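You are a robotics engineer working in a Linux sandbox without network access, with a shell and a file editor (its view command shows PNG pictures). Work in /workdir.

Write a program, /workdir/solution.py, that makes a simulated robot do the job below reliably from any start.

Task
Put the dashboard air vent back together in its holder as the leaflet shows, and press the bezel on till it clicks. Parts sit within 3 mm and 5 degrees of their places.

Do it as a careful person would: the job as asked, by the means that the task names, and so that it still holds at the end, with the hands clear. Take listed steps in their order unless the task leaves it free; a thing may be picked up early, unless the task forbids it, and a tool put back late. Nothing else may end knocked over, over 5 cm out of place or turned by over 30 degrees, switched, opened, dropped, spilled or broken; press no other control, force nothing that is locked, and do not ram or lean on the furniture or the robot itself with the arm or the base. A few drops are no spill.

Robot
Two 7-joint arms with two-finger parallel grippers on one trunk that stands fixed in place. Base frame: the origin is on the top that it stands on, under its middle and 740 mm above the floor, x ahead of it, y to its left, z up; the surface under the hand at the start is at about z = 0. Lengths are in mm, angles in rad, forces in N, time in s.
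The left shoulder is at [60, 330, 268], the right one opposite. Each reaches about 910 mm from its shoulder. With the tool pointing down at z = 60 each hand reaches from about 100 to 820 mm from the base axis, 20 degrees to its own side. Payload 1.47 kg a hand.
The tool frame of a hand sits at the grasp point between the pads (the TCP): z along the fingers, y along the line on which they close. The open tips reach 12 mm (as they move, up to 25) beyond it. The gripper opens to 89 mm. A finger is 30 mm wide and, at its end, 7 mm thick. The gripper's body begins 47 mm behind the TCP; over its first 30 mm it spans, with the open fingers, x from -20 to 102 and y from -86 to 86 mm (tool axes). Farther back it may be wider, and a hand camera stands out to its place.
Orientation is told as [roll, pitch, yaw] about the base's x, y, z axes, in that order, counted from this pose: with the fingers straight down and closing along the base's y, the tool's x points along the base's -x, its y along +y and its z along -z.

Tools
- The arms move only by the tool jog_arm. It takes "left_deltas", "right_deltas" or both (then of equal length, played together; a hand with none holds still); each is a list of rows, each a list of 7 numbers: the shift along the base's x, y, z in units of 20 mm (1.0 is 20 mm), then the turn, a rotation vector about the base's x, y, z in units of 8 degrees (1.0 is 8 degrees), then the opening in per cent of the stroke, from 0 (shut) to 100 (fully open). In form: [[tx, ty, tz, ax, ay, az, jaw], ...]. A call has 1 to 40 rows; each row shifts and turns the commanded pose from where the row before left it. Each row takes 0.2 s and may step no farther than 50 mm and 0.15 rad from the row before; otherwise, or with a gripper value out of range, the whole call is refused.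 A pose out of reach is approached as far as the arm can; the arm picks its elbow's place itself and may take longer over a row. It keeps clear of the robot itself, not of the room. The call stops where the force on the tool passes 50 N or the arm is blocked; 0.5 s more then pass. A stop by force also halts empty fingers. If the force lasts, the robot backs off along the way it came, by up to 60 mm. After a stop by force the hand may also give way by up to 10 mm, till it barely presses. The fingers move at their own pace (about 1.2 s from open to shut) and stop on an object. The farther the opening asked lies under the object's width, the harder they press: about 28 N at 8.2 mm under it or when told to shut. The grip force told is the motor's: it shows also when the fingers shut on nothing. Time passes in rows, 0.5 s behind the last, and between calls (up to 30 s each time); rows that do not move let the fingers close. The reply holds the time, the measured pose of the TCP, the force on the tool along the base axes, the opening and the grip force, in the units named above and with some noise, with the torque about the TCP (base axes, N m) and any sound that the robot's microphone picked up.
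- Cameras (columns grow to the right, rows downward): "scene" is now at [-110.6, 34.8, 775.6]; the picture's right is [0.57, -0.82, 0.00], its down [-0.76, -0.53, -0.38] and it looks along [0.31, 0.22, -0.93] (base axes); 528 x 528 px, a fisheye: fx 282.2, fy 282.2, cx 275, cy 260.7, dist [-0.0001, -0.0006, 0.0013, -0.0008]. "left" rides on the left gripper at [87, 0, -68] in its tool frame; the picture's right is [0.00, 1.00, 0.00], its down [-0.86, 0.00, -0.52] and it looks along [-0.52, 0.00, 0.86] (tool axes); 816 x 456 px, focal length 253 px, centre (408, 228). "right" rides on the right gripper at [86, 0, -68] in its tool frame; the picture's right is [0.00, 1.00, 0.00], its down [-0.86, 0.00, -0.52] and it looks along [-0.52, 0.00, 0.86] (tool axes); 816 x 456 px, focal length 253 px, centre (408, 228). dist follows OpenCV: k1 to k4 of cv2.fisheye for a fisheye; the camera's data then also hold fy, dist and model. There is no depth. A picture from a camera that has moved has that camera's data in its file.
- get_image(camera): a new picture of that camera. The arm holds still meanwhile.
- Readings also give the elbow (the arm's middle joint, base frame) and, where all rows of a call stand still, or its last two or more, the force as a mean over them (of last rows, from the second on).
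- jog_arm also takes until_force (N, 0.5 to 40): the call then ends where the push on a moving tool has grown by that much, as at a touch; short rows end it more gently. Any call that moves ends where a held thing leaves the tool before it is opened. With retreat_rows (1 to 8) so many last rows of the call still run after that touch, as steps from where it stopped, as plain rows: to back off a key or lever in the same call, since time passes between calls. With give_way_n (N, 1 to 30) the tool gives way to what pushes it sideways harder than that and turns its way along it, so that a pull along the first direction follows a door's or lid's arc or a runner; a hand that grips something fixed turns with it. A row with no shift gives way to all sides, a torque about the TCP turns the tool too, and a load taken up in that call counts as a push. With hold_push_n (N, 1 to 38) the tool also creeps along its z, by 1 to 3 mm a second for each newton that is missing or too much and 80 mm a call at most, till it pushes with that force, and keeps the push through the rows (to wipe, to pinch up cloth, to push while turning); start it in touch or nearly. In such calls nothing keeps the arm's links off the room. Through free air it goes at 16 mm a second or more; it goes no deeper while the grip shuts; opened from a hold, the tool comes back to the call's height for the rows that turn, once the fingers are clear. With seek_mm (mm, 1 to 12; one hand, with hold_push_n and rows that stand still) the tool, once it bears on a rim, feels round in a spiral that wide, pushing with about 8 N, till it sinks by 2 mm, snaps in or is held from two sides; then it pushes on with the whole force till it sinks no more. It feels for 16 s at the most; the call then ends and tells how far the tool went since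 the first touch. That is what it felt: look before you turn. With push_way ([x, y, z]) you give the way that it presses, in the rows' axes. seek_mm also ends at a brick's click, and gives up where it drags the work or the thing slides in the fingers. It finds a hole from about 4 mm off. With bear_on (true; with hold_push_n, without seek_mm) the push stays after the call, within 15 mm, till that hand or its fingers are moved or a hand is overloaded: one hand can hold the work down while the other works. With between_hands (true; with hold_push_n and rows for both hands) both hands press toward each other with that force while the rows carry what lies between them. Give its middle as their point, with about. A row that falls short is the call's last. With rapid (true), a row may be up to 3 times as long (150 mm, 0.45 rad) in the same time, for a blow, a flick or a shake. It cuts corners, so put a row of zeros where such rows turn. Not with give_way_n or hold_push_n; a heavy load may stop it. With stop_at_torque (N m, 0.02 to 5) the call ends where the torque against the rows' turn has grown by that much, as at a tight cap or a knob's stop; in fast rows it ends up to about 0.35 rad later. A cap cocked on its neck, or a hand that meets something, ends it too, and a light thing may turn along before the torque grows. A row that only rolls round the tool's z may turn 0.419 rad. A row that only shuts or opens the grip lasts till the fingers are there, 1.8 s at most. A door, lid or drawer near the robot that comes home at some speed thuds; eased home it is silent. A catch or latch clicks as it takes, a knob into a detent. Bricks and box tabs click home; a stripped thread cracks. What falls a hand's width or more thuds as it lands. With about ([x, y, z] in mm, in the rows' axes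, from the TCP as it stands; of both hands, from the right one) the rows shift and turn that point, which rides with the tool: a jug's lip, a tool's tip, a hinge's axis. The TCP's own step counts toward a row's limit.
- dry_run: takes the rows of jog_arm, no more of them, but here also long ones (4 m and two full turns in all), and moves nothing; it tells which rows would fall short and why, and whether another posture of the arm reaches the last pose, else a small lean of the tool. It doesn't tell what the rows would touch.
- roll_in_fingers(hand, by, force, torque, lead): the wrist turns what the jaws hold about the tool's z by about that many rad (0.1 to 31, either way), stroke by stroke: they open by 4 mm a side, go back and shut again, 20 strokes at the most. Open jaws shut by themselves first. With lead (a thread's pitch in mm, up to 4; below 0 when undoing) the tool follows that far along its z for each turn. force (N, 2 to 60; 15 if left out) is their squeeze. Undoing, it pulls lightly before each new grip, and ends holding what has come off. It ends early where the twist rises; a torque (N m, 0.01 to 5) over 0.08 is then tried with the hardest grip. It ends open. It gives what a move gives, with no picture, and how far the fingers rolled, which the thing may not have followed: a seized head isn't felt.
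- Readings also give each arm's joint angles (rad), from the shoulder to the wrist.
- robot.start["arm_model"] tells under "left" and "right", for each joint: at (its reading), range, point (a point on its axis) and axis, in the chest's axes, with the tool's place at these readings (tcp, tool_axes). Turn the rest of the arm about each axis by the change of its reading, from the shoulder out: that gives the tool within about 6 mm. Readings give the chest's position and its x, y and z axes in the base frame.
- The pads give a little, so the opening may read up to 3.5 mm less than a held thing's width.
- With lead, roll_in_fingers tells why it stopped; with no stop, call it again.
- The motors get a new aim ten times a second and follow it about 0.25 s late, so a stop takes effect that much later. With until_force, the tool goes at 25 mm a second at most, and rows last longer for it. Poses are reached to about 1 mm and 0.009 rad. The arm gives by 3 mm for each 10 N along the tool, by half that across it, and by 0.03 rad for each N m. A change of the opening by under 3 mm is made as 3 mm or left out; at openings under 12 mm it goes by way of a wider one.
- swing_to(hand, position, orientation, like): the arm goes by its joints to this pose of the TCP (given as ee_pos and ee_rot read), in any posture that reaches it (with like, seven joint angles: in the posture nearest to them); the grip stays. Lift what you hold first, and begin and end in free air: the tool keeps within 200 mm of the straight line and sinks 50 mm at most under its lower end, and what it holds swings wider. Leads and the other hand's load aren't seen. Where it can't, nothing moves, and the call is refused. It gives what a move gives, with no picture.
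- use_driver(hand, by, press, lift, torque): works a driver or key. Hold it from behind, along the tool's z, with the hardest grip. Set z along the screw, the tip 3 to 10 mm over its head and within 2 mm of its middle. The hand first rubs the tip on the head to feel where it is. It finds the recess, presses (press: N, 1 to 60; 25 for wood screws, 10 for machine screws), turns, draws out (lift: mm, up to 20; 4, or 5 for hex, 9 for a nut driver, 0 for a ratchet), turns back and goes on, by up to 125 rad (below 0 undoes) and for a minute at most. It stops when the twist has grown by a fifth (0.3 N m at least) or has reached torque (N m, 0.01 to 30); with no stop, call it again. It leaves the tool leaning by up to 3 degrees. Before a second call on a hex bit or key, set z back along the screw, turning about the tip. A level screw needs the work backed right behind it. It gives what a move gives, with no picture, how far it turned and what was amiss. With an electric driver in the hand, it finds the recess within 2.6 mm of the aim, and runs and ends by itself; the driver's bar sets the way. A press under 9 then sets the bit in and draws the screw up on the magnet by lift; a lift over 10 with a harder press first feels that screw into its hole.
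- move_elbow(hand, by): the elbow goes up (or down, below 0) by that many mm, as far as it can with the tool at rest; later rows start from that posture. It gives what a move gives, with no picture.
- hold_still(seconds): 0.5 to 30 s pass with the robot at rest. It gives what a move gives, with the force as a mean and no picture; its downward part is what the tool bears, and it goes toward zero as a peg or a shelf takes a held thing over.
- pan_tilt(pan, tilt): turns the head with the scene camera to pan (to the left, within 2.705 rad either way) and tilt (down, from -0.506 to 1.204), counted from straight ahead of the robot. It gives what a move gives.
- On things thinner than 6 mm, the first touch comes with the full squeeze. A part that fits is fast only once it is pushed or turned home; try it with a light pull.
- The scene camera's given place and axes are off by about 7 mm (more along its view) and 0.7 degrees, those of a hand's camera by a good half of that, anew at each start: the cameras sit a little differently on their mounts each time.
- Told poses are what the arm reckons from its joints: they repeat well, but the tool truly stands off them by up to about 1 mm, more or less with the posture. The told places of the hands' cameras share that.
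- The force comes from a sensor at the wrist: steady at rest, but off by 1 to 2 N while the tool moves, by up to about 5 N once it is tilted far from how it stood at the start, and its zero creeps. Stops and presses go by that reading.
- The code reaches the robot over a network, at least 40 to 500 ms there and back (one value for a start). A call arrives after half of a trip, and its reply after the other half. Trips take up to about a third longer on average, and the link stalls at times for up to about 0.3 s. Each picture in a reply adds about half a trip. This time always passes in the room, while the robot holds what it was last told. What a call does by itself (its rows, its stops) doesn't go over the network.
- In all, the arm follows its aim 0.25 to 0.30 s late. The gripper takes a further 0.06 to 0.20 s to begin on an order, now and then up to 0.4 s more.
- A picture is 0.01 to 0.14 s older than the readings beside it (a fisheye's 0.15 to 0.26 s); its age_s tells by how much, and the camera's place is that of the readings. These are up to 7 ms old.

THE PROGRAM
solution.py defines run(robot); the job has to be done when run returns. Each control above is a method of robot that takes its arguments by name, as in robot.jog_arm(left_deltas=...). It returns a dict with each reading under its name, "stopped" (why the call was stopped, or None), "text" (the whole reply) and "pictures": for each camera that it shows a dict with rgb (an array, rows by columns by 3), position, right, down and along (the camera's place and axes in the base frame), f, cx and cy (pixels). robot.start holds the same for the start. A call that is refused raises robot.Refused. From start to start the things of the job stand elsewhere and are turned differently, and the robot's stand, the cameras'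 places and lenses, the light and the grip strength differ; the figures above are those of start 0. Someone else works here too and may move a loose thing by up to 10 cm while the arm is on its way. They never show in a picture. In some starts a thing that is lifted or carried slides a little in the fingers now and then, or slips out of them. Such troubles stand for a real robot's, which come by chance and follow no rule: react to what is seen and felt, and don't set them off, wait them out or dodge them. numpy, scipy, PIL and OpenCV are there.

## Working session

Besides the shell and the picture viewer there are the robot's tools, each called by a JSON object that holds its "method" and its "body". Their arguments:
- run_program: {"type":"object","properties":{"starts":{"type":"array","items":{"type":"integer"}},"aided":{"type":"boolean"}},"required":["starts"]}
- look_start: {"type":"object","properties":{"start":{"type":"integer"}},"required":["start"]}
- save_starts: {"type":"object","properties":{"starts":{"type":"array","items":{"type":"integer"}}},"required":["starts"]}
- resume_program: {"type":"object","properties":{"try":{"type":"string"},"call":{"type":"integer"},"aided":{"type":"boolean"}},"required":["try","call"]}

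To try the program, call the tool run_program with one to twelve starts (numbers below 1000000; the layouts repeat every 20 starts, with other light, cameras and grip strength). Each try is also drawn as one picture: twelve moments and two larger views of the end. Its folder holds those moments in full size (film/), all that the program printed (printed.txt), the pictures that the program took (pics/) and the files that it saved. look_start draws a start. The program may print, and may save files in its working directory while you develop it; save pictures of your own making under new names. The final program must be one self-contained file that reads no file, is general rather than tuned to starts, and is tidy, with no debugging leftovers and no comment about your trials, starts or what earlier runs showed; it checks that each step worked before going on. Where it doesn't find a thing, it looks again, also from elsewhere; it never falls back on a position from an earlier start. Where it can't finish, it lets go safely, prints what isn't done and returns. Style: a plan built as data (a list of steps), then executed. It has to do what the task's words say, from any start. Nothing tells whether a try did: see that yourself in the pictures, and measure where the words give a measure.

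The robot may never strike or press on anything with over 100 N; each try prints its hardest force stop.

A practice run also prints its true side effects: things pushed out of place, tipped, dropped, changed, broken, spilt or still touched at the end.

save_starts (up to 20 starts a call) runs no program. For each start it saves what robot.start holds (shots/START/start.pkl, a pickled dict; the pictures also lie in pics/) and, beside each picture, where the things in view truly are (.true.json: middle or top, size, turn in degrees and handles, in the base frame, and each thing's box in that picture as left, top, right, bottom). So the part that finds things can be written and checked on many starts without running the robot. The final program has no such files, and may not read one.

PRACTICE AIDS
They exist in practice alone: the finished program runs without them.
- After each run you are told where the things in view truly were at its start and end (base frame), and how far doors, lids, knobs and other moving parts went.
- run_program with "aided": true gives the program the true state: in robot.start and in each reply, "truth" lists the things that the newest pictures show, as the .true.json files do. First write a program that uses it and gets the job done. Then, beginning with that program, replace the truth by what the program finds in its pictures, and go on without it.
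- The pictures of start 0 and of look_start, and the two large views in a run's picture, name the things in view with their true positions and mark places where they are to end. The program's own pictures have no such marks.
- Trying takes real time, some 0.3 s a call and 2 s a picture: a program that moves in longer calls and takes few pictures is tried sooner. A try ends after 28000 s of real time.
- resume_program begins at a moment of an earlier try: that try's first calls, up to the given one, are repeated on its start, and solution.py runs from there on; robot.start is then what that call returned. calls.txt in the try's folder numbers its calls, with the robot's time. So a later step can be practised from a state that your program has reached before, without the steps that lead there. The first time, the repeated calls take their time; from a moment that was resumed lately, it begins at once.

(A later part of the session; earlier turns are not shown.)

```bash
cd /workdir; ls; ls src; cat build.sh; tail -60 runs/044*/out.txt 2>/dev/null || ls runs/044*
```

```text
__pycache__
a1.py
a2.py
a3.py
a4.py
a5.py
a6.py
a7.py
a8.py
a9.py
aided1.py
aided2.py
b1.py
b2.py
base1.py
br.py
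build.sh
c_left.npy
c_right.npy
cases.pkl
cases_f.pkl
d2.py
dir.pkl
ds.py
ds3.py
edlib.py
exp_drop.py
exp_flip.py
exp_pinch.py
exp_pins.py
exp_reach.py
exp_slide.py
exp_stuck.py
f1.py
f2.py
f3.py
f4.py
f5.py
f6.py
flat.pkl
g1.py
g2.py
g3.py
g4.py
inj.py
inj_h.py
k1.py
k2.py
k3.py
k4.py
kin.py
lib0.py
lib1.py
m1.py
m2.py
m3.py
m4.py
m4b.py
m5.py
margins.py
mkres.py
mont.py
mounts.pkl
off.py
only_wb.py
pg.py
pics
res.py
rough.pkl
runs
shim.py
shots
solution.py
solution_035.py
solution_039.py
solution_old.py
src
src_v1
src_v2
src_v3
src_v4
src_v5
src_v6
src_v7
src_v8
st.py
stale.py
start0
summ.py
sw.py
sw2.py
t0.py
t1.py
t2.py
t3.py
t4.py
t5.py
tr.py
u1.py
u2.py
u3.py
u4.py
u5.py
u6.py
u7.py
v1.py
vw.py
z1.py
z2.py
z3.py
z4.py
z5.py
z6.py
a_geometry.py
b_vision.py
c_find.py
d_arm.py
e_job.py
#!/bin/sh
# usage: build.sh [extra files...]
cd /workdir; cat src/[a-z]_*.py "$@" > solution.py; python3 -c "import solution" && wc -l solution.py
1256.5   detect 67 slat [318.7 -11.8   6. ] y-0.1 p0.0 r90.0 s0.54; [340.  -12.8  19. ] y90.8 p0.0 r0.0 s0.53; [304.4 -27.5  19. ] y6.4 p0.0 r0.0 s0.44 | true [249.0, 113.0, 70.0] y180.0 t0
1260.8   detect 68 slat [ 341.3 -166.3   19. ] y90.1 p0.0 r0.0 s0.74; [ 341.2 -138.7   19. ] y90.3 p0.0 r0.0 s0.71; [ 341.3 -195.7   19. ] y89.9 p0.0 r0.0 s0.56; [ 174. -137.   19.] y90.0 p0.0 r0.0 s0.50 | true [249.0, 113.0, 70.0] y180.0 t0
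1266.6   detect 69 slat [302.   18.5  19. ] y177.0 p0.0 r0.0 s0.57 | true [249.0, 113.0, 70.0] y180.0 t0
1270.7   detect 70 slat [105.3 353.4   6. ] y-69.4 p0.0 r90.0 s0.43; [253.4 254.3  19. ] y0.2 p0.0 r0.0 s0.42; [305.4 327.6  19. ] y17.7 p0.0 r0.0 s0.40; [117.7 303.   19. ] y51.6 p0.0 r0.0 s0.31 | true [250.0, 218.0, 70.0] y180.0 t0
1270.7 ## Trying again, as the right hand sees no slat that it can take
1284.7   fit see_housing [71, 72] housing moved [-0.  -0.8  0. ] [249.5 150.9   0. ] y-89.8 p0.0 r0.0 s0.72 | true [250.0, 150.0, 51.0] y-90.0 t0
1284.7   examine [71, 72] slat [249.8 175.6  74. ] y1.8 p0.0 r0.0 s0.25 | true [249.0, 155.0, 70.0] y180.0 t0
1284.7   detect 72 slat [272.2 210.9  97. ] y0.5 p0.0 r0.0 s0.45; [258.1 117.5  84. ] y41.1 p0.0 r90.0 s0.39 | true [250.0, 218.0, 70.0] y180.0 t0
1284.7   examine [71, 72] slat [271.9 210.9  97. ] y0.3 p0.0 r0.0 s0.31 | true [250.0, 218.0, 70.0] y180.0 t0
1284.7   examine [71, 72] slat [258.1 117.5  84. ] y41.4 p0.0 r90.0 s0.31 | true [256.0, 123.0, 73.0] y-21.0 t108
1284.7   detect 72 slat  
1297.8   detect 73 slat [113.6 350.3   6. ] y110.3 p0.0 r90.0 s0.47; [103.4 367.8   6. ] y130.1 p-0.0 r90.0 s0.43; [119.9 317.6  19. ] y70.0 p0.0 r0.0 s0.42; [305.1 331.7  19. ] y19.3 p0.0 r0.0 s0.34 | true [250.0, 218.0, 70.0] y180.0 t0
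1305.3   detect 75 slat [109.6 359.6   6. ] y119.4 p0.0 r90.0 s0.38; [123.8 333.8  19. ] y78.5 p0.0 r0.0 s0.36 | true [250.0, 218.0, 70.0] y180.0 t0
1305.3   examine [74, 75] slat [109.4 359.5   6. ] y120.1 p0.0 r90.0 s0.33 | true [250.0, 218.0, 70.0] y180.0 t0
1305.3   examine [74, 75] slat [121.1 333.4   6.3] y74.0 p-20.0 r38.7 s0.47 | true [250.0, 218.0, 70.0] y180.0 t0
1313.9   detect 77 slat [118.8 356.3  19. ] y98.0 p0.0 r0.0 s0.32 | true [250.0, 218.0, 70.0] y180.0 t0
1313.9   examine [76, 77] slat [118.3 352.4   8.6] y96.6 p-13.9 r31.3 s0.42 | true [250.0, 218.0, 70.0] y180.0 t0
1318.2   detect 78 slat [277.6 487.3  19. ] y108.1 p0.0 r0.0 s0.85 | true [250.0, 218.0, 70.0] y180.0 t0
1322.0   detect 79 slat [319.6 354.5  19. ] y103.0 p0.0 r0.0 s0.51; [169.3 370.9  19. ] y107.6 p0.0 r0.0 s0.49; [189.7 308.3  19. ] y108.6 p0.0 r0.0 s0.44 | true [250.0, 218.0, 70.0] y180.0 t0
1325.5   detect 80 slat [320.7 -14.    6. ] y0.5 p0.0 r90.0 s0.52; [316.4  15.8  19. ] y170.4 p0.0 r0.0 s0.36 | true [249.0, 113.0, 70.0] y180.0 t0
1325.5     dry left hand would fall short: row 3, 4, 5 (row 3: joint 1 at its end (1 is at the shoulder); short by 12.0 mm and 0.0 rad; another posture of the arm reaches the last pose)
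1325.5 ## Trying again, as the left hand sees no slat that it can take
1340.5   fit see_housing [81, 82] housing moved [0. 1. 0.] [250.5 150.8   0. ] y-90.0 p0.0 r0.0 s0.76 | true [250.0, 150.0, 51.0] y-90.0 t0
1340.5   examine [81, 82] slat [251.3 176.9  74. ] y-1.4 p0.0 r0.0 s0.28 | true [250.0, 197.0, 70.0] y180.0 t0
1340.5   detect 82 slat [262.5 193.2  97. ] y-1.0 p0.0 r0.0 s0.43; [273.  210.1  97. ] y0.1 p0.0 r0.0 s0.41; [259.6  68.7  84. ] y179.8 p0.0 r90.0 s0.36; [260.  111.2  84. ] y59.9 p0.0 r90.0 s0.32 | true [250.0, 197.0, 70.0] y180.0 t0
1340.5   examine [81, 82] slat [266.3 193.9  93.9] y-1.4 p-9.8 r1.6 s0.45 | true [250.0, 197.0, 70.0] y180.0 t0
1340.5   examine [81, 82] slat [275.  204.7 103.6] y2.9 p8.0 r-26.3 s0.39 | true [250.0, 197.0, 70.0] y180.0 t0
1340.5   examine [81, 82] slat [257.3  76.3  85. ] y159.9 p-13.3 r51.6 s0.44 | true [249.0, 113.0, 70.0] y180.0 t0
1340.5   examine [81, 82] slat [261.1 112.6  84. ] y61.7 p0.0 r90.0 s0.29 | true [256.0, 123.0, 73.0] y-21.0 t108
1340.5   detect 82 slat  
1356.1   detect 83 slat [312.1   1.8  19. ] y0.0 p0.0 r0.0 s0.63; [ 321.8 -218.     6. ] y0.2 p0.0 r90.0 s0.60; [195.5   1.7  19. ] y0.2 p0.0 r0.0 s0.55; [339.5 -21.6  19. ] y90.1 p0.0 r0.0 s0.50 | true [249.0, 113.0, 70.0] y180.0 t0
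1360.3   detect 84 slat [321.5 -12.    6. ] y-0.7 p0.0 r90.0 s0.52; [170.6 -18.3  19. ] y86.5 p0.0 r0.0 s0.41; [297.3 -27.8  19. ] y-4.6 p0.0 r0.0 s0.38 | true [249.0, 113.0, 70.0] y180.0 t0
1364.8   detect 85 slat [ 341.1 -176.6   19. ] y90.0 p0.0 r0.0 s0.74; [ 341.  -142.8   19. ] y90.1 p0.0 r0.0 s0.65; [ 341.1 -191.9   19. ] y89.9 p0.0 r0.0 s0.62; [ 316.7 -219.9   19. ] y-0.0 p0.0 r0.0 s0.56 | true [249.0, 113.0, 70.0] y180.0 t0
1371.0   detect 86 slat [301.6  16.5  19. ] y-0.0 p0.0 r0.0 s0.70 | true [249.0, 113.0, 70.0] y180.0 t0
1374.2   detect 87 slat [115.4 350.2   6. ] y110.4 p0.0 r90.0 s0.44; [253.5 254.5  19. ] y0.1 p0.0 r0.0 s0.39; [118.2 303.6  19. ] y51.3 p0.0 r0.0 s0.30 | true [250.0, 218.0, 70.0] y180.0 t0
1374.2 ## Trying again, as the right hand sees no slat that it can take
1388.1   fit see_housing [88, 89] housing moved [-0.2 -1.   0. ] [249.5 151.    0. ] y-89.8 p0.0 r0.0 s0.73 | true [250.0, 150.0, 51.0] y-90.0 t0
1388.1   examine [88, 89] slat [250.2 175.7  78.1] y2.1 p-3.8 r55.1 s0.43 | true [249.0, 155.0, 70.0] y180.0 t0
1388.1   detect 89 slat [272.  211.2  97. ] y0.3 p0.0 r0.0 s0.45; [271.4 124.8  97. ] y-0.1 p0.0 r0.0 s0.37; [251.2 122.   84. ] y-121.9 p0.0 r90.0 s0.34 | true [250.0, 218.0, 70.0] y180.0 t0
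1388.1   examine [88, 89] slat [271.8 211.1  97. ] y0.3 p0.0 r0.0 s0.31 | true [250.0, 218.0, 70.0] y180.0 t0
1388.1   examine [88, 89] slat [272.4 119.   98. ] y-3.8 p7.4 r-47.6 s0.43 | true [256.0, 123.0, 73.0] y-21.0 t108
1388.1   examine [88, 89] slat [254.4 120.7  84. ] y-126.2 p0.0 r90.0 s0.33 | true [256.0, 123.0, 73.0] y-21.0 t108
1388.1   detect 89 slat  
1400.8   detect 90 slat [104.5 367.1   6. ] y128.2 p0.0 r90.0 s0.45; [120.3 319.6  19. ] y71.4 p0.0 r0.0 s0.37; [304.1 331.4  19. ] y19.4 p0.0 r0.0 s0.36; [ 85.9 394.2  19. ] y162.4 p0.0 r0.0 s0.31 | true [250.0, 218.0, 70.0] y180.0 t0
1407.6   detect 92 slat  
1411.2   detect 93 slat [277.6 487.1  19. ] y108.1 p0.0 r0.0 s0.86 | true [250.0, 218.0, 70.0] y180.0 t0
1415.8   detect 94 slat [162.4 384.8  19. ] y107.9 p0.0 r0.0 s0.54; [319.6 355.3  19. ] y103.0 p0.0 r0.0 s0.48 | true [250.0, 218.0, 70.0] y180.0 t0
1419.6   detect 95 slat [339.8 -10.5  19. ] y94.2 p0.0 r0.0 s0.62; [317.1 -13.6   6. ] y0.2 p0.0 r90.0 s0.51; [317.7  16.1  19. ] y169.9 p0.0 r0.0 s0.36; [295.2  -9.8   6. ] y-20.4 p-0.0 r90.0 s0.33 | true [249.0, 113.0, 70.0] y180.0 t0
1419.6     dry left hand would fall short: row 3, 4, 5 (row 3: joint 1 at its end (1 is at the shoulder); short by 14.0 mm and 0.0 rad; another posture of the arm reaches the last pose)
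1419.6 ## Trying again, as the left hand sees no slat that it can take
1434.8   fit see_housing [96, 97] housing moved [0.3 1.  0. ] [250.5 150.7   0. ] y-90.0 p0.0 r0.0 s0.77 | true [250.0, 150.0, 51.0] y-90.0 t0
1434.8   examine [96, 97] slat [250.2 173.6  74. ] y3.5 p0.0 r0.0 s0.24 | true [249.0, 155.0, 70.0] y180.0 t0
1434.8   detect 97 slat [262.6 193.8  97. ] y-1.0 p0.0 r0.0 s0.50; [273.  210.7  97. ] y0.1 p0.0 r0.0 s0.47; [261.2 113.1  84. ] y60.3 p0.0 r90.0 s0.35; [265.1 135.7  84. ] y106.0 p0.0 r90.0 s0.32 | true [250.0, 197.0, 70.0] y180.0 t0
1434.8   examine [96, 97] slat [265.3 193.8  96.2] y-2.7 p-14.0 r2.2 s0.43 | true [250.0, 197.0, 70.0] y180.0 t0
1434.8   examine [96, 97] slat [272.8 210.8  97. ] y0.0 p0.0 r0.0 s0.31 | true [250.0, 218.0, 70.0] y180.0 t0
1434.8   examine [96, 97] slat [261.3 112.9  84. ] y61.9 p-0.0 r90.0 s0.31 | true [256.0, 123.0, 73.0] y-21.0 t108
1434.8   examine [96, 97] slat [269.7 138.4  88.5] y89.6 p-0.6 r93.3 s0.46 | true [256.0, 123.0, 73.0] y-21.0 t108
1434.8   detect 97 slat  
1434.8 ## Stopped, as the slat would not go in. Not done: lay in slat 6
1447.8 END [(' slat', [249.0, 113.0, 70.0], 0), (' slat', [250.0, 197.0, 70.0], 0), (' slat', [249.0, 155.0, 70.0], 0), (' slat', [256.0, 123.0, 73.0], 108), (' slat', [250.0, 218.0, 70.0], 0), (' slat', [251.0, 135.0, 70.0], 0), (' vane', [261.0, 166.0, 46.0], 0), (' vane', [239.0, 166.0, 46.0], 1), ('wheel', [209.0, -194.0, 22.0], 5), ('bezel', [301.0, -110.0, 11.0], 0)]
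```

```bash
cd /workdir; ./build.sh; grep -nE "open\(|pickle|truth" solution.py; sed -n 1,420p solution.py
```

```text
1168 solution.py
"""Puts a dashboard air vent together: two vanes, six slats, the thumb wheel and the bezel.

Lengths are in mm, angles in rad, forces in N. A pose is a 4 x 4 matrix in the base frame.
A part's x runs along its pins (the bezel's along its length) and its z points up once it is in place.
A hand's frame has its origin at the TCP, z up the fingers, y the way they close, and the camera toward -x.
"""
import math
from collections import defaultdict
from contextlib import suppress
from dataclasses import dataclass, replace

import cv2
import numpy as np
from numpy.linalg import inv, norm
from scipy.optimize import least_squares
from scipy.spatial import KDTree
from scipy.spatial.transform import Rotation
from scipy.stats import qmc

PI = math.pi


# ---------------------------------------------------------------- poses and shapes

def pose_of(position=(0, 0, 0), yaw=0.0, pitch=0.0, roll=0.0):
    pose = np.eye(4)
    pose[:3, :3] = Rotation.from_euler("xyz", [roll, pitch, yaw]).as_matrix()
    pose[:3, 3] = position
    return pose


def nudge(step):
    """The pose made of a shift step[:3] and a rotation vector step[3:]."""
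    pose = pose_of(step[:3])
    pose[:3, :3] = Rotation.from_rotvec(step[3:]).as_matrix()
    return pose


def place_of(pose, points=(0, 0, 0)):
    return np.asarray(points, float) @ pose[:3, :3].T + pose[:3, 3]


def local(pose, points):
    return (np.asarray(points, float) - pose[:3, 3]) @ pose[:3, :3]


def yaw_of(pose):
    return math.atan2(pose[1, 0], pose[0, 0])


def angles_of(pose):
    """Yaw, pitch and roll."""
    return Rotation.from_matrix(pose[:3, :3]).as_euler("xyz")[::-1]


def distance(pose, other):
    return float(norm(pose[:2, 3] - other[:2, 3]))


def nearest(angle, reference, period=2 * PI):
    return angle + period * round((reference - angle) / period)


def unit(vectors):
    return vectors / (norm(vectors, axis=-1, keepdims=True) + 1e-12)


def prism(outline, axis, low, high):
    """The two rings of corners of a convex outline that is drawn out along an axis."""
    return np.array([np.insert(np.array(outline, float), axis, end, axis=1) for end in (low, high)])


def box(x0, x1, y0, y1, z0, z1):
    return prism([(x0, y0), (x1, y0), (x1, y1), (x0, y1)], 2, z0, z1)


def rod(x0, x1, radius, sides=12):
    turn = np.linspace(0, 2 * PI, sides, endpoint=False)
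    return prism(radius * np.c_[np.cos(turn), np.sin(turn)], 0, x0, x1)


class Shape:
    """A union of convex prisms, with points sampled along its edges."""

    def __init__(self, prisms, spacing=2.0):
        self.prisms, self.solids, samples = prisms, [], []
        for low, high in prisms:
            count, middle = len(low), (low.mean(0) + high.mean(0)) / 2
            axis = unit(high[0] - low[0])
            sides = unit(np.cross(np.roll(low, -1, 0) - low, axis))
            sides *= np.sign(sides[0] @ (low[0] - middle))
            normals = np.vstack([sides, -axis, axis])
            self.solids.append((normals, (normals * np.vstack([low, low[0], high[0]])).sum(1)))
            for i in range(count):
                j = (i + 1) % count
                for a, b, faces in ((low[i], low[j], (sides[i], -axis)), (high[i], high[j], (sides[i], axis)),
                                    (low[j], high[j], (sides[i], sides[j]))):
                    pieces = math.ceil(norm(b - a) / spacing)
                    samples += [(a + (b - a) * (k + 0.5) / pieces, unit(b - a), *faces) for k in range(pieces)]
        samples = np.array(samples)
        outermost = self.holders(samples[:, 0]) == 1
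        self.points, self.tangents, self.face_a, self.face_b = samples[outermost].transpose(1, 0, 2)

    def holders(self, points):
        """For each point in the shape's frame, how many of the prisms it lies in or on."""
        return sum((points @ normals.T < offsets + 0.05).all(1) for normals, offsets in self.solids)

    def hides(self, points, eye):
        """Which of the points lie behind this shape, all in its own frame."""
        hidden = np.zeros(len(points), bool)
        for normals, offsets in self.solids:
            outside = points @ normals.T - offsets + 0.2
            closing = (points - eye) @ normals.T + 1e-9
            enter = np.where(closing > 0, outside / closing, 0).max(1)
            leave = np.where(closing < 0, outside / closing, 1).min(1)
            hidden |= np.maximum(enter, 0) < np.minimum(leave, 1)
        return hidden

    def edges_seen(self, eye):
        """Points and tangents of the creases and outlines that face an eye in the shape's frame."""
        front_a, front_b = (((eye - self.points) * face).sum(1) > 0 for face in (self.face_a, self.face_b))
        crease = (self.face_a * self.face_b).sum(1) < 0.5
        seen = (front_a != front_b) | (front_a & crease)
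        seen[seen] = ~self.hides(self.points[seen], eye)
        return self.points[seen], self.tangents[seen]


# ---------------------------------------------------------------- the vent

RIM = 82.0                                  # height of the housing's walls
SLAT_NOTCHES = [37.5 - 21 * k for k in range(6)]


def notched_wall(axis, low, high, half_length, notches):
    """A wall between low and high along an axis, with chamfered notches (place, height of floor)."""
    prisms, start, start_chamfer = [], -half_length, 0.0
    for place, floor in sorted(notches) + [(half_length + 2.6, None)]:
        end, chamfer = place - 2.6, 1.5 if floor else 0.0
        tooth = [(start, 20), (end, 20), (end, RIM - 1.5), (end - chamfer, RIM),
                 (start + start_chamfer, RIM), (start, RIM - 1.5)]
        prisms.append(prism(tooth, axis, low, high))
        if floor:
            prisms.append(prism([(end, 20), (end + 5.2, 20), (end + 5.2, floor), (end, floor)], axis, low, high))
        start, start_chamfer = end + 5.2, chamfer
    return prisms


def housing_shape():
    slats, vanes, wheel = [(x, 72) for x in SLAT_NOTCHES], [(-11, 48), (11, 48)], [(0, 72)]
    return Shape(notched_wall(1, 23, 27, 83, slats) + notched_wall(1, -27, -23, 83, slats)
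                 + notched_wall(0, -83, -78, 23, vanes) + notched_wall(0, 48, 54, 23, vanes + wheel)
                 + notched_wall(0, 78, 83, 23, wheel), 2.5)


def blade_shape(half_length, pin_end):
    aerofoil = [(-1.0, -15), (1.0, -15), (1.7, 1), (1.25, 7), (-1.25, 7), (-1.7, 1)]
    return Shape([prism(aerofoil, 0, -half_length, half_length),
                  rod(half_length, pin_end, 2.2), rod(-pin_end, -half_length, 2.2)], 1.0)


def wheel_shape():
    return Shape([rod(-6, 6, 18.1, sides=24), rod(-11.2, 11.2, 4), rod(-15, 15, 2)], 1.5)


def bezel_shape():
    def bar(axis, half_length, a, b):
        return prism([(a, 0), (b, 0), (b, 6), (b - 1, 7), (a + 1, 7), (a, 6)], axis, -half_length, half_length)

    bars = [bar(0, 85.3, 21, 30), bar(0, 85.3, -30, -21), bar(1, 21, -86, -74), bar(1, 21, 74, 86), bar(1, 21, 46, 58)]
    skirt = [box(-86, 86, 28, 30, -6.5, 0), box(-86, 86, -30, -28, -6.5, 0),
             box(-86, -84, -28, 28, -6.5, 0), box(84, 86, -28, 28, -6.5, 0)]
    return Shape(bars + skirt, 2.5)


def finger_length(opening):
    """How far the fingertips reach beyond the TCP."""
    return float(np.interp(opening, [0, 25, 60, 89], [23.5, 23.0, 19.0, 12.0]))


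def finger_shape(opening):
    gap, tip = opening / 2 - 2, -finger_length(opening) - 1
    outline = [(gap, tip), (gap + 10, tip), (gap + 22, tip + 45), (gap + 24, 47), (gap, 47)]
    return Shape([prism([(side * y, z) for y, z in outline], 0, -13, 13) for side in (-1, 1)], 50)


def pale(rgb):
    return np.log(rgb.min(-1) + 20)


def dark(rgb):
    return -np.log(rgb.max(-1) + 20)


def red(rgb):
    return np.log(rgb[..., 0] + 20) - np.log(rgb[..., 1:].max(-1) + 20)


@dataclass(eq=False)
class Grip:
    """A way to hold a part and to put it in."""
    held: np.ndarray            # the part's pose in the hand
    width: float                # between the fingers
    opening: float              # of the fingers on their way round it
    slide: tuple                # how far it may sit off that pose in the fingers
    catches: float              # the height of its origin at which it may first catch on the housing,
    entered: float              # at which it is past all that it can catch on,
    let_go: float               # and below which it is not taken
    swing: float = 0.0          # how far it is turned about its pins on its way in; let go, it swings upright
    lean: float = 0.1           # how far the hand may lean about the part's x to get at it
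    either_way: bool = True     # whether the hand may as well come from the opposite side
    follows_roll: bool = False  # whether the hand has to follow a tilt about the part's x
    off_floor: bool = False     # whether the fingertips have to close along the floor to get hold of it,
    leeway: int = 0             # and how far to either side they may then go to find room


@dataclass(eq=False)
class Rest:
    """A way in which a thing lies about, and how to pick it out in a picture."""
    pose: np.ndarray            # on a level floor
    face: float                 # height of the face that the probes lie on
    probes: list                # pairs of lists of patches (x, y, half length, half width): in its paint, and not
    yaws: int                   # how many directions are tried in half a turn
    twins: tuple                # turns that look the same to the probes
    slack: tuple                # how far off a pose from the probes may be
    grip: Grip = None


@dataclass(eq=False)
class Kind:
    """A kind of thing; its first rest is the upright one."""
    name: str
    shape: Shape
    paint: object
    rests: list
    clear: float = 0.48         # the share of its edges that has to be found for a sighting to count
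    reversible: bool = True     # whether it is the same after half a turn about its z
    sway: tuple = ()            # how far it may tilt about its axes when it leans on something
    mix_up: float = 0.0         # how far along its x one picture may put it off, by taking one edge for the next


def blade_kind(name, half_length, slide, let_go, flat_grip):
    third, yaws = half_length / 3 - 1, round(1.3 * half_length + 10)
    middles, ends = (-2 * third, 0, 2 * third), (-half_length - 11, half_length + 11)
    on_edge = [([(x, 0, third, 0.5)], [(x, -4, third, 1), (x, 4, third, 1)]) for x in middles]
    on_edge += [([(x, 0, third, 0.5)], [(end, y, 3, 1)]) for x, end in zip(middles[::2], ends) for y in (-3, 0, 3)]
    on_face = [([(x, y, third, 3)], [(x, 3 * y, third, 2)]) for x in middles for y in (-5, 5)]
    on_face += [([(0, 0, 3 * third, 8)], [(x, 0, 3, 8)]) for x in ends]
    by_faces = Grip(pose_of((0, 0, -21.5)), 3.1, 13, slide, 97, 83, let_go, swing=0.26, lean=0.26)
    rests = [Rest(pose_of((0, 0, 15)), 22, on_edge, yaws, (0,), (7, 3, 0, 0, 0, 0.06), by_faces),
             Rest(pose_of((0, -4, 2), roll=PI / 2), 3, on_face, yaws // 2, (0, PI), (7, 0, 5, 0, 0.15, 0), flat_grip)]
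    shape = blade_shape(half_length, half_length + 3.9)
    return Kind(name, shape, pale, rests, clear=0.58, sway=(0.55, 8 / half_length, 0.1))


def vane_kind():
    by_edges = Grip(pose_of((0, -4, -23), roll=PI / 2), 22, 28, (2, 0, 1.5, 0, 0.012, 0), 90, 85, 79,
                    swing=1.13, follows_roll=True, off_floor=True, leeway=24)
    return blade_kind("vane", 62, (2, 1.5, 0, 0, 0, 0.012), 75, by_edges)


def slat_kind():
    by_pins = Grip(pose_of((0, 0, -19), yaw=-PI / 2, roll=PI / 2), 52.2, 60, (1.5, 0, 2, 0.15, 0, 0), 85, 87, 81,
                   swing=PI / 2, lean=0.05, off_floor=True, leeway=10)
    return blade_kind("slat", 22.2, (0, 1.5, 0, 0, 0, 0), 78, by_pins)


def wheel_kind():
    probes = [([(0, 0, 12, 12)], [(x, y, 6, 6)]) for x, y in ((36, 0), (-36, 0), (0, 36), (0, -36))]
    by_faces = Grip(pose_of((0, 0, -31), yaw=PI / 2), 12, 22, (1.5, 0, 9, 0, 0, 0), 86, 80, 72, lean=0.45)
    by_rim = Grip(pose_of((0, 0, -18), pitch=0.53), 36, 43, (3, 1.5, 3, 0, 0.1, 0), 96, 98, 85,
                  lean=0.9, either_way=False)
    rests = [Rest(pose_of((0, 0, 18)), 18, probes, 1, np.arange(6) * PI / 6, (7, 7, 0, 0, 0, 0.3), by_faces),
             Rest(pose_of((0, 0, 14), pitch=1.06), 14, probes, 1, np.arange(8) * PI / 4, (4, 7, 7, 0, 0, 0.3), by_rim)]
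    return Kind("thumb wheel", wheel_shape(), red, rests, sway=(0, 0.3, 0.3))


def bezel_kind():
    probes = [([(0, y, 80, 3)], [(0, 0, 40, 6), (0, 1.8 * y, 80, 3)]) for y in (-25, 25)]
    probes += [([(x, 0, 4, 25)], [(0, 0, 40, 6), (1.3 * x, 0, 4, 25)]) for x in (-80, 80)]
    by_sides = Grip(pose_of((0, 0, -17.5)), 60, 67, (3, 1.5, 9, 0.01, 0.06, 0.012), 95, 89.5, 81.5, follows_roll=True)
    rest = Rest(pose_of((0, 0, 7)), 14, probes, 45, (0, PI), (8, 6, 0, 0, 0, 0.1), by_sides)
    return Kind("bezel", bezel_shape(), dark, [rest], reversible=False, sway=(0.2, 0.2, 0.05), mix_up=12)


def housing_kind():
    around = [(0, -45, 83, 15), (0, 45, 83, 15), (-100, 0, 15, 27), (100, 0, 15, 27)]
    rest = Rest(pose_of(), RIM, [([(0, 0, 83, 27)], around)], 36, (0, PI), (22, 22, 6, 0, 0, 0.1))
    return Kind("housing", housing_shape(), dark, [rest], reversible=False)


HOUSING, VANE, SLAT, WHEEL, BEZEL = housing_kind(), vane_kind(), slat_kind(), wheel_kind(), bezel_kind()
HOUSING_BULK = Shape([box(-83, 83, -27, 27, 0, RIM)], 50)

# ---------------------------------------------------------------- seeing

class View:
    """A picture of a hand camera; mount is that camera's correction, shared by all its pictures."""

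    def __init__(self, picture, mount, hand_pose, opening):
        self.rgb = np.asarray(picture["rgb"], np.float32)
        self.tones = cv2.GaussianBlur(np.sqrt(self.rgb + 8), (0, 0), 0.7)
        axes = np.array([picture["right"], picture["down"], picture["along"]], float).T
        self.told = pose_of(picture["position"])
        self.told[:3, :3] = Rotation.from_matrix(axes).as_matrix()
        self.focal, self.centre = picture["f"], np.array([picture["cx"], picture["cy"]]) - 0.5
        self.mount, self.hand_pose = mount, hand_pose
        self.screens = [(finger_shape(opening), hand_pose)]

    def camera(self):
        return self.told @ nudge(self.mount)

    def pixels(self, points):
        seen = local(self.camera(), points)
        return self.focal * seen[..., :2] / np.maximum(seen[..., 2:], 1) + self.centre

    def in_sight(self, points):
        """Which points lie in the picture, clear of the gripper's body and of known things."""
        u, v = self.pixels(points).T
        clear = (u > 4) & (u < self.rgb.shape[1] - 5) & (v > 4) & (v < 0.9 * self.rgb.shape[0])
        for shape, pose in self.screens:
            clear[clear] = ~shape.hides(local(pose, points[clear]), local(pose, self.camera()[:3, 3]))
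        return clear

    def edges(self, shape, pose):
        """The shape's visible edge points, in its own frame, and their normals in the picture."""
        points, tangents = shape.edges_seen(local(pose, self.camera()[:3, 3]))
        run = self.pixels(place_of(pose, points + 0.1 * tangents)) - self.pixels(place_of(pose, points))
        keep = self.in_sight(place_of(pose, points)) & (norm(run, axis=1) > 0.04)
        return points[keep], unit(run[keep])[:, ::-1] * [-1, 1]

    def contrast(self, pixels, normals, gap=0.7):
        """The strength of the picture's edge across the normals, at a grid of pixels."""
        ahead, behind = (cv2.remap(self.tones, (pixels + side * normals).astype(np.float32), None, cv2.INTER_LINEAR)
                         for side in (gap, -gap))
        return norm(ahead - behind, axis=-1)

    def match(self, shape, pose, reach):
        """For each visible edge point: itself, its normal, the picture's edge nearest to it, and a weight."""
        points, normals = self.edges(shape, pose)
        if not len(points):
            return points, normals, normals, np.zeros(0)
        pixels, steps = self.pixels(place_of(pose, points)), np.arange(-reach - 0.5, reach + 0.6, 0.5)
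        line = pixels[:, None] + steps[:, None] * normals[:, None]
        strength = self.contrast(line, normals[:, None])
        before, here, after = strength[:, :-2], strength[:, 1:-1], strength[:, 2:]
        peaks = np.where((here >= before) & (here > after) & (here > 0.2), here / (here + 1.0), 0)
        best = (np.arange(len(points)), (peaks * np.exp(-(steps[1:-1] / reach) ** 2)).argmax(1))
        bend = np.minimum(before[best] - 2 * here[best] + after[best], -1e-6)
        offset = steps[1:-1][best[1]] + np.clip(0.25 * (before[best] - after[best]) / bend, -0.25, 0.25)
        return points, normals, pixels + offset[:, None] * normals, peaks[best]

    def misfit(self, matches, pose):
        points, normals, found, _ = matches
        return ((self.pixels(place_of(pose, points)) - found) * normals).sum(1)


SCATTER = 2 * qmc.Sobol(6, seed=0).random(2048) - 1


def align(views, shape, pose, slack):
    """The pose within slack (three shifts, three turns, in the shape's frame) that lies best on the edges."""
    sights = []
    for view in views:
        points, normals = view.edges(shape, pose)
        every = len(points) // 250 + 1
        if len(points):
            sights.append((view, points[::every], normals[::every]))
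    if not sights:
        return pose
    steps = np.zeros((1, 6))
    for spread, gap, kept in ((1.0, 2.0, 8), (0.3, 1.2, 4), (0.1, 0.7, 1)):
        steps = np.clip(np.repeat(steps, len(SCATTER) // len(steps), 0) + spread * SCATTER * slack, -slack, slack)
        turns = Rotation.from_rotvec(steps[:, 3:]).as_matrix()
        score = 0
        for view, points, normals in sights:
            moved = points @ turns.transpose(0, 2, 1) + steps[:, None, :3]
            strength = view.contrast(view.pixels(place_of(pose, moved)), normals, gap)
            rarity = (normals @ inv(normals.T @ normals + np.eye(2)) * normals).sum(1)
            score = score + strength / (strength + 2.0) @ rarity
        steps = steps[np.argsort(-score)[:kept]]
    return pose @ nudge(steps[0])


def refine(views, shape, pose, slack):
    """Draws a nearly right pose onto the edges; also gives the share of the shape's edges that are found."""
    slack = np.array(slack, float)
    free = np.diag(slack)[slack > 0]
    for reach in (2.5, 1.5, 1.5):
        matches = [view.match(shape, pose, reach) for view in views]
        weights = np.concatenate([match[3] for match in matches])
        if len(weights) < 12:
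            return pose, 0.0

        def misses(x):
            return np.concatenate([view.misfit(match, pose @ nudge(x @ free)) for view, match in zip(views, matches)])

        x = least_squares(lambda x: np.r_[misses(x) * weights, 0.5 * x], np.zeros(len(free)),
                          loss="cauchy", f_scale=0.4, max_nfev=8).x
        support = np.mean((np.abs(misses(x)) < 0.8) & (weights > 0.25))
        pose = pose @ nudge(x @ free)
    return pose, float(support)


def fit(views, shape, pose, slack):
    return refine(views, shape, align(views, shape, pose, np.array(slack, float)), slack)


def clearest(fits):
    return max(fits, key=lambda one: one[1])


MOUNT_SLACK = np.array([3, 3, 5, 0.008, 0.008, 0.008])


def calibrate(views, shape, pose):
    """Corrects the views' camera mount so that they all show the level shape in one place; gives that place."""
    mount = views[0].mount
    matches = []
    for view in views:
        own, _ = fit([view], shape, pose, (24, 24, 16, 0, 0, 0.03))
```

```bash
cd /workdir; sed -n 420,800p solution.py
```

```text
        own, _ = fit([view], shape, pose, (24, 24, 16, 0, 0, 0.03))
        own, support = fit([view], shape, own, (3, 3, 3, 0.02, 0.02, 0.02))
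        if support < 0.5:
            return None
        matches.append(view.match(shape, own, 1.5))

    def placed(x):
        return pose @ pose_of((x[6], x[7], 0), x[8] / 100)

    def misses(x):
        mount[:] = x[:6] * MOUNT_SLACK
        wobble = x[9:].reshape(-1, 3)
        return np.concatenate([view.misfit(match, pose_of(0.4 * shift) @ placed(x)) * match[3]
                               for view, match, shift in zip(views, matches, wobble)] + [x[:6], x[9:]])

    x = least_squares(misses, np.zeros(9 + 3 * len(views)), max_nfev=15).x
    mount[:] = x[:6] * MOUNT_SLACK
    return placed(x)


def paint_map(view, paint, centre, height, radius):
    """How strongly a level square round a centre shows a paint, at 1 mm a pixel."""
    image = paint(cv2.GaussianBlur(view.rgb, (0, 0), 0.6))
    neutral = float(np.median(image))
    image[int(0.9 * len(image)):] = neutral
    for shape, pose in view.screens:
        for corners in (place_of(pose, rings.reshape(-1, 3)) for rings in shape.prisms):
            if corners[:, 2].max() > height - 2:
                outline = view.pixels(corners).clip(-4000, 4000)
                cv2.fillConvexPoly(image, cv2.convexHull(outline.astype(np.int32)), neutral)
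    steps = np.arange(-radius, radius + 1.0)
    x, y = np.meshgrid(centre[0] + steps, centre[1] + steps)
    pixels = view.pixels(np.dstack([x, y, np.full_like(x, height)])).astype(np.float32)
    return cv2.remap(image, pixels, None, cv2.INTER_LINEAR, borderValue=neutral)


def hunches(view, paint, rest, centre, radius, count):
    """Rough level poses on a floor, within a radius of a centre on it, where all of a rest's probes show the paint."""
    half = radius + int(max(abs(x) + length for _, outer in rest.probes for x, _, length, _ in outer))
    plan = paint_map(view, paint, centre, centre[2] + rest.face, half)
    best, best_yaw = np.full(plan.shape, -np.inf), np.zeros(plan.shape)
    for yaw in np.arange(rest.yaws) * PI / rest.yaws:
        turn = cv2.getRotationMatrix2D((half, half), math.degrees(yaw), 1)
        upright = cv2.warpAffine(plan, turn, plan.shape, borderMode=cv2.BORDER_REPLICATE)

        def mean(patches):
            return sum(np.roll(cv2.blur(upright, (2 * int(length) + 1, 2 * int(width) + 1)), (-int(y), -int(x)), (0, 1))
                       for x, y, length, width in patches) / len(patches)

        response = np.min([mean(inner) - mean(outer) for inner, outer in rest.probes], axis=0)
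        response = cv2.warpAffine(response, turn, plan.shape, flags=cv2.INTER_LINEAR | cv2.WARP_INVERSE_MAP)
        best_yaw[response > best] = yaw
        best = np.maximum(best, response)
    y, x = np.mgrid[-half:half + 1, -half:half + 1]
    best[np.hypot(x, y) > radius] = 0
    found = []
    while len(found) < count and best.max() > 0.12:
        at = np.unravel_index(best.argmax(), best.shape)
        found.append(pose_of(np.add(centre, (x[at], y[at], 0)), best_yaw[at]))
        best[np.hypot(x - x[at], y - y[at]) < 14] = 0
    return found


@dataclass
class Sighting:
    pose: np.ndarray
    support: float
    rest: Rest

    def rules_out(self, other):
        """Whether a fainter sighting is of the same thing, and no close rival for the way in which it lies."""
        return distance(self.pose, other.pose) < 15 and (other.rest is self.rest or other.support < self.support - 0.1)


def way_round(view, kind, pose):
    """The pose or its half turn, whichever shows more of the edges in which the two differ."""
    def evidence(way):
        matches = view.match(kind.shape, way, 1.5)
        points, _, _, weights = matches
        telling = KDTree(kind.shape.points * [-1, -1, 1]).query(points)[0] > 2
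        return np.sum(telling * weights * (np.abs(view.misfit(matches, way)) < 0.8)) / max(1, telling.sum())

    return pose if kind.reversible else max((pose, pose @ pose_of(yaw=PI)), key=evidence)


def detect(view, kind, centre, radius, count):
    """Things of a kind that a picture shows within a radius of a centre on their floor, the clearest first."""
    found = []
    for rest in kind.rests:
        for rough in hunches(view, kind.paint, rest, centre, radius, count):
            pose, support = clearest(fit([view], kind.shape, rough @ pose_of(yaw=twin) @ rest.pose, rest.slack)
                                     for twin in rest.twins)
            if not kind.reversible:
                pose, support = refine([view], kind.shape, way_round(view, kind, pose), rest.slack)
            found.append(Sighting(pose, support, rest))
    distinct = []
    for sighting in sorted(found, key=lambda one: -one.support):
        if sighting.support > 0.3 and not any(other.rules_out(sighting) for other in distinct):
            distinct.append(sighting)
    return distinct


def examine(views, kind, sighting, way, mix_up=0.0):
    """Settles a sighting on several views; it counts as raised along a way, or tilted, if that fits much better."""
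    pose, slack = sighting.pose, np.array([4, 4, 4, *kind.sway])
    on_floor = np.minimum(sighting.rest.slack, slack) + (mix_up, 0, 0, 0, 0, 0)
    level, level_support = fit(views, kind.shape, pose, on_floor)
    free, _ = clearest(fit(views, kind.shape, pose_of(way * rise / way[2]) @ pose, slack) for rise in (-3, 3, 9, 15))
    free, free_support = fit(views, kind.shape, free, slack / 2)
    pose, support = (free, free_support) if free_support > level_support + 0.08 else (level, level_support)
    return Sighting(way_round(views[-1], kind, pose), support, sighting.rest)


def level_slack(pose, shift, turn):
    """The slack, in its own frame, of a thing that can only slide and turn on a level floor."""
    upright = np.abs(pose[2, :3]) > 0.8
    return np.r_[shift * ~upright, turn * upright]


def prominence(views, shape, pose):
    """By how much a blade's long edges are plainer all along it than beyond its ends, as those of a rim are not."""
    end = shape.points[:, 0].max()
    beyond = np.linspace(end + 3, end + 18, 10)
    along, plainness, counts = np.r_[-beyond, np.linspace(6 - end, end - 6, 50), beyond], np.zeros(70), np.zeros(70)
    for view in views:
        points, _ = view.edges(shape, pose)
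        for across in np.unique(points[np.abs(points[:, 0]) < end - 7, 1:].round(2), axis=0):
            line = place_of(pose, np.c_[along, np.tile(across, (70, 1))])
            pixels, seen = view.pixels(line), view.in_sight(line)
            normal = unit(pixels[-1] - pixels[0])[::-1] * [-1, 1]
            strength = view.contrast(pixels + np.array([[[-0.5]], [[0]], [[0.5]]]) * normal, normal).max(0)
            plainness += seen * strength / (strength + 2)
            counts += seen
    plainness, counts = plainness.reshape(7, 10).sum(1), counts.reshape(7, 10).sum(1)
    means = plainness / np.maximum(counts, 1)
    return float(min(means[1:-1][counts[1:-1] > 0], default=0) - means[[0, -1]].max())


def find_room(view, shape, pose, grip, least, most):
    """A slide for a flat blade, between two lengths, and a grip with which the fingers then find plain floor."""
    floor = pose_of(pose[:3, 3], yaw_of(pose @ inv(grip.held)))
    y, x = np.mgrid[-120:121, -120:121]
    points = place_of(floor, np.dstack([x, y, 0 * x]))
    plan = cv2.remap(view.tones, view.pixels(points).astype(np.float32), None, cv2.INTER_LINEAR)
    points, eye = points.reshape(-1, 3), view.camera()[:3, 3]
    blade = shape.hides(local(pose, points - (0, 0, 2)), local(pose, eye)).reshape(x.shape).astype(float)
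    on_blade, near_blade = (cv2.dilate(blade, np.ones((size, size))) > 0 for size in (7, 19))
    off_colour = norm(unit(plan) - np.median(unit(plan)[near_blade & ~on_blade], axis=0), axis=-1) > 0.08
    clutter = np.clip(norm(np.gradient(plan, axis=(0, 1)), axis=(0, 3)) - 0.4, 0.5 * off_colour, 1)
    clutter[~view.in_sight(points).reshape(x.shape)] = 1
    clutter[on_blade] = 0
    fingers = (np.abs(x) < 18) & (np.abs(np.abs(y + grip.held[1, 3]) - grip.opening / 2 - 2) < 8)
    under_fingers, under_blade = (cv2.filter2D(clutter, -1, kernel)
                                  for kernel in (fingers.astype(float), cv2.erode(blade, np.ones((5, 5)))))
    along, across, shifts = np.mgrid[-70:71:2, -70:71:2, -grip.leeway:grip.leeway + 1:2].reshape(3, -1)
    length, sideways = np.hypot(along, across), np.abs(along * grip.held[1, 0] - across * grip.held[0, 0])
    swept = np.max([under_blade[120 + across * k // 8, 120 + along * k // 8] for k in range(9)], axis=0)
    cost = (under_fingers[120 + across, 120 + along + shifts] + 0.2 * np.abs(shifts)
            + 5 * swept + 0.3 * length + 0.8 * sideways + 10 * (length > 0))
    best = np.where((least <= length) & (length <= most), cost, np.inf).argmin()
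    return floor[:3, :2] @ (along[best], across[best]), replace(grip, held=pose_of((-shifts[best], 0, 0)) @ grip.held)

# ---------------------------------------------------------------- moving

WIDE = 88.7             # the fingers' full opening
CARRY = 148.0           # at this height of the TCP a held part clears everything
LOOK = 135.0            # and at this one the empty fingers do
EASY_YAW = -2.2         # round this yaw the hand cameras point away from the trunk and the arms' bases
PALM = [(x, y, 42) for x in range(-100, 21, 20) for y in range(-60, 61, 20)]    # the underside of the gripper's body
BASES = {"left": np.array([60.0, 330.0]), "right": np.array([60.0, -330.0])}


class Trouble(Exception):
    """Something did not go as it should."""


def stance(x, y, z, yaw, pitch=0.0, roll=0.0):
    """Where a hand is to be; the yaw counts whole turns of the wrist."""
    return np.array([x, y, z, yaw, pitch, roll], float)


def hand_pose(state):
    return pose_of(state[:3], *state[3:])


def backed(state, length):
    """The stance that far back along the fingers."""
    return np.r_[place_of(hand_pose(state), (0, 0, length)), state[3:]]


def wrist_of(state):
    return backed(state, 150)[:3]


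def at_height(state, height):
    return np.r_[state[:2], height, state[3:]]


def lookout(spot, height, yaw):
    """A stance for looking, moved out to where the hand can turn beside the arms' bases."""
    for base in BASES.values():
        spot = base + (spot - base) * max(1, 185 / norm(spot - base))
    return stance(*spot, height, yaw)


class Arm:
    def __init__(self, robot, side, wrist, room, home, posture):
        self.robot, self.side, self.base = robot, side, BASES[side]
        self.wrist = wrist          # the middle of the hand's yaws, counted from the way the arm points
        self.room = room            # how far from its own base the wrist had better stay
        self.home = home            # the stance in which it is out of the other arm's way
        self.posture = posture      # and its joint angles there
        self.reply, self.opening = robot.start, WIDE
        self.mount, self.calibrated = np.zeros(6), False
        self.load = None            # the width of what the fingers are to be holding
        self.taken_at = None        # the stance in which they took it
        self.aim = self.state(0.0)

    def read(self, name):
        return np.array(self.reply[f"{self.side}_{name}"], float)

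    def state(self, yaw_near=None):
        roll, pitch, yaw = self.read("ee_rot")
        return stance(*self.read("ee_pos"), nearest(yaw, self.aim[3] if yaw_near is None else yaw_near), pitch, roll)

    def pose(self):
        return hand_pose(self.state())

    def middle_yaw(self, position):
        x, y = position[:2] - self.base
        return math.atan2(y, x) + self.wrist

    def stance_for(self, pose):
        yaw, pitch, roll = angles_of(pose)
        return stance(*pose[:3, 3], nearest(yaw, self.middle_yaw(pose[:3, 3])), pitch, roll)

    def strain(self, state):
        """How awkward a stance is, for its yaw, for being near the wrist's stops and for leaning."""
        near_stop = max(0.0, abs(state[3] - self.middle_yaw(state)) - 2.9)
        return abs(state[3] - EASY_YAW) + 20 * near_stop + 20 * (1 - hand_pose(state)[2, 2])

    def rows(self, start, end, step):
        """Rows from one stance to another, on an arc that keeps its distance from the arm's own base."""
        def polar(state):
            x, y = state[:2] - self.base
            return np.r_[math.hypot(x, y), math.atan2(y, x), state[2:]]

        a, b = polar(start), polar(end)
        length = norm((b - a)[:3] * [1, max(a[0], b[0]), 1])
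        way = np.linspace(a, b, 1 + math.ceil(max(length / step, norm((b - a)[3:]) / 0.135, 1)))
        way[:, :2] = self.base + way[:, :1] * np.c_[np.cos(way[:, 1]), np.sin(way[:, 1])]
        turns = Rotation.from_euler("xyz", way[:, :2:-1])
        spins = np.degrees((turns[1:] * turns[:-1].inv()).as_rotvec()) / 8
        return np.c_[np.diff(way[:, :3], axis=0) / 20, spins, np.full(len(spins), self.jaw())].tolist()

    def jaw(self):
        return min(100.0, 100 * self.opening / WIDE)

    def jog(self, rows, **options):
        self.reply = self.robot.jog_arm(**{f"{self.side}_deltas": rows}, **options)

    def above(self, state):
        """The stance over another one at which the hand and its load clear everything."""
        return at_height(state, max(state[2], CARRY if self.load else LOOK))

    def reaches(self, target, *onward):
        """Whether the arm could travel to a stance, and go on from there through others."""
        way = [self.aim, self.above(self.aim), self.above(target), target, *onward]
        rows = [row for start, end in zip(way, way[1:]) for row in self.rows(start, end, 60)]
        return len(rows) > 40 or "every row" in self.robot.dry_run(**{f"{self.side}_deltas": rows})["text"]

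    def go(self, target, step=40.0, touch=None):
        """Moves toward a stance, with touch only until something pushes back; tells whether the way was free."""
        rows, halfway = self.rows(self.aim, target, step), (self.aim[3] + target[3]) / 2
        for first in range(0, len(rows), 40):
            self.jog(rows[first:first + 40], **({"until_force": touch} if touch else {}))
            if self.reply["stopped"]:
                break
        now, stopped, text = self.state(halfway), self.reply["stopped"], self.reply["text"]
        arrived = not stopped and "out of reach" not in text and norm((now - target)[:3]) < 3.5
        self.aim = target.copy() if arrived else now
        dropped = "held thing left the tool" in text
        if self.load and (dropped or abs(self.read("width") - self.load) > 1 + 0.2 * self.load):
            self.load = None
            raise Trouble("the part slipped out of the fingers")
        return dropped or not stopped

    def move(self, target, step=40.0, touch=None, within=4.0):
        """Moves through free air to a stance, or to within so many mm of it."""
        for _ in range(2):
            if not self.go(target, step, touch):
                raise Trouble(f"the {self.side} hand met something on its way")
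            if norm((self.aim - target) * [1, 1, 1, 50, 50, 50]) <= within:
                return
        raise Trouble(f"the {self.side} hand cannot get to {np.round(target[:3])}")

    def rise(self, height, step=20.0):
        """Goes straight up as far as it can, and any rest of the way on a slant away from the arm's own base."""
        if self.aim[2] < height - 1:
            self.move(at_height(self.aim, height), step, within=math.inf)
        if self.aim[2] < height - 8:
            outward = stance(*(50 * unit(self.aim[:2] - self.base)), 0, 0)
            self.move(at_height(self.aim + outward, height), step, within=8)

    def travel(self, target, opening=None):
        """Goes up, across and, feeling its way, down to a stance; the fingers take a new opening on the way."""
        self.rise(self.above(self.aim)[2])
        self.opening = self.opening if opening is None else opening
        self.move(self.above(target), within=40)
        if self.above(target)[2] > target[2] + 1:
            self.move(target, 5, touch=6)

    def swing(self, target, posture):
        """Goes by the joints to an upright stance, in the posture nearest to a given one."""
        self.reply = self.robot.swing_to(hand=self.side, position=target[:3].tolist(),
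                                         orientation=[0, 0, float(target[3])], like=posture)
        self.aim = self.state(target[3])

    def go_home(self):
        """Goes out of the way, and takes back the drift of the elbow."""
        if norm((self.aim - self.home)[:4]) > 3:
            self.travel(self.home, WIDE)
        if np.abs(self.read("joint angles") - self.posture).max() > 0.3:
            with suppress(self.robot.Refused):
                self.swing(self.home, self.posture)

    def corrected(self, target, gain=0.7):
        """A stance shifted against the error with which the arm now follows its aim."""
        return target + gain * (self.aim - self.state()) * [1, 1, 1, 1, 0, 0]

    def grip(self, opening):
        self.opening = opening
        self.jog([[0, 0, 0, 0, 0, 0, self.jaw()]])
        return float(self.read("width"))

    def pinch(self):
        """Bears on the floor that the fingertips touch and draws them slowly together along it."""
        self.go(backed(self.aim, -3), 2)
        self.jog([[0, 0, 0, 0, 0, 0, 100 * (self.opening - closed) / WIDE] for closed in range(1, 17)])

    def release(self):
        """Opens the fingers just enough and draws them back."""
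        width, self.load = self.load, None
        self.grip(4.4 + 1.08 * width)
        self.move(backed(self.aim, 14), 6, within=12)

    def put_back(self):
        """Sets whatever the fingers still hold down where it was taken, or else on what is below."""
        if self.load:
            with suppress(Trouble):
                self.travel(at_height(self.taken_at, self.taken_at[2] + 20))
        if self.load:
            with suppress(Trouble):
                self.go(at_height(self.aim, 20), 4, touch=3)
                self.release()

    def look(self, screens=()):
        picture = self.robot.get_image(camera=self.side)["pictures"][self.side]
        view = View(picture, self.mount, self.pose(), float(self.read("width")))
        view.screens += screens
        return view

    def look_round(self, pose, screens):
        """Two pictures of a thing, first from its side and then along it."""
        def easiest(yaws, ahead):
            spots = [lookout(pose[:2, 3] + ahead * np.array([math.cos(yaw), math.sin(yaw)]), LOOK, yaw) for yaw in yaws]
            return min((self.stance_for(hand_pose(spot)) for spot in spots), key=self.strain)

        along = easiest([yaw_of(pose), yaw_of(pose) + PI], 0)
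        views = []
        for state in (easiest([along[3] - 1.3, along[3] + 1.3], 20), along):
            self.travel(state, WIDE)
            views.append(self.look(screens))
        return views


# ---------------------------------------------------------------- the job

HOUSING_LOOKOUTS = [stance(230, 40, 270, 0), stance(280, 180, 270, -PI / 2), stance(280, -130, 270, -PI / 2)]
PART_LOOKOUTS = {"left": [(0, 230), (0, 370), (50, 110), (20, -40), (10, -200)],       # counted from the housing
                 "right": [(10, -270), (10, -130), (40, -400), (20, 0), (20, 170)]}
```

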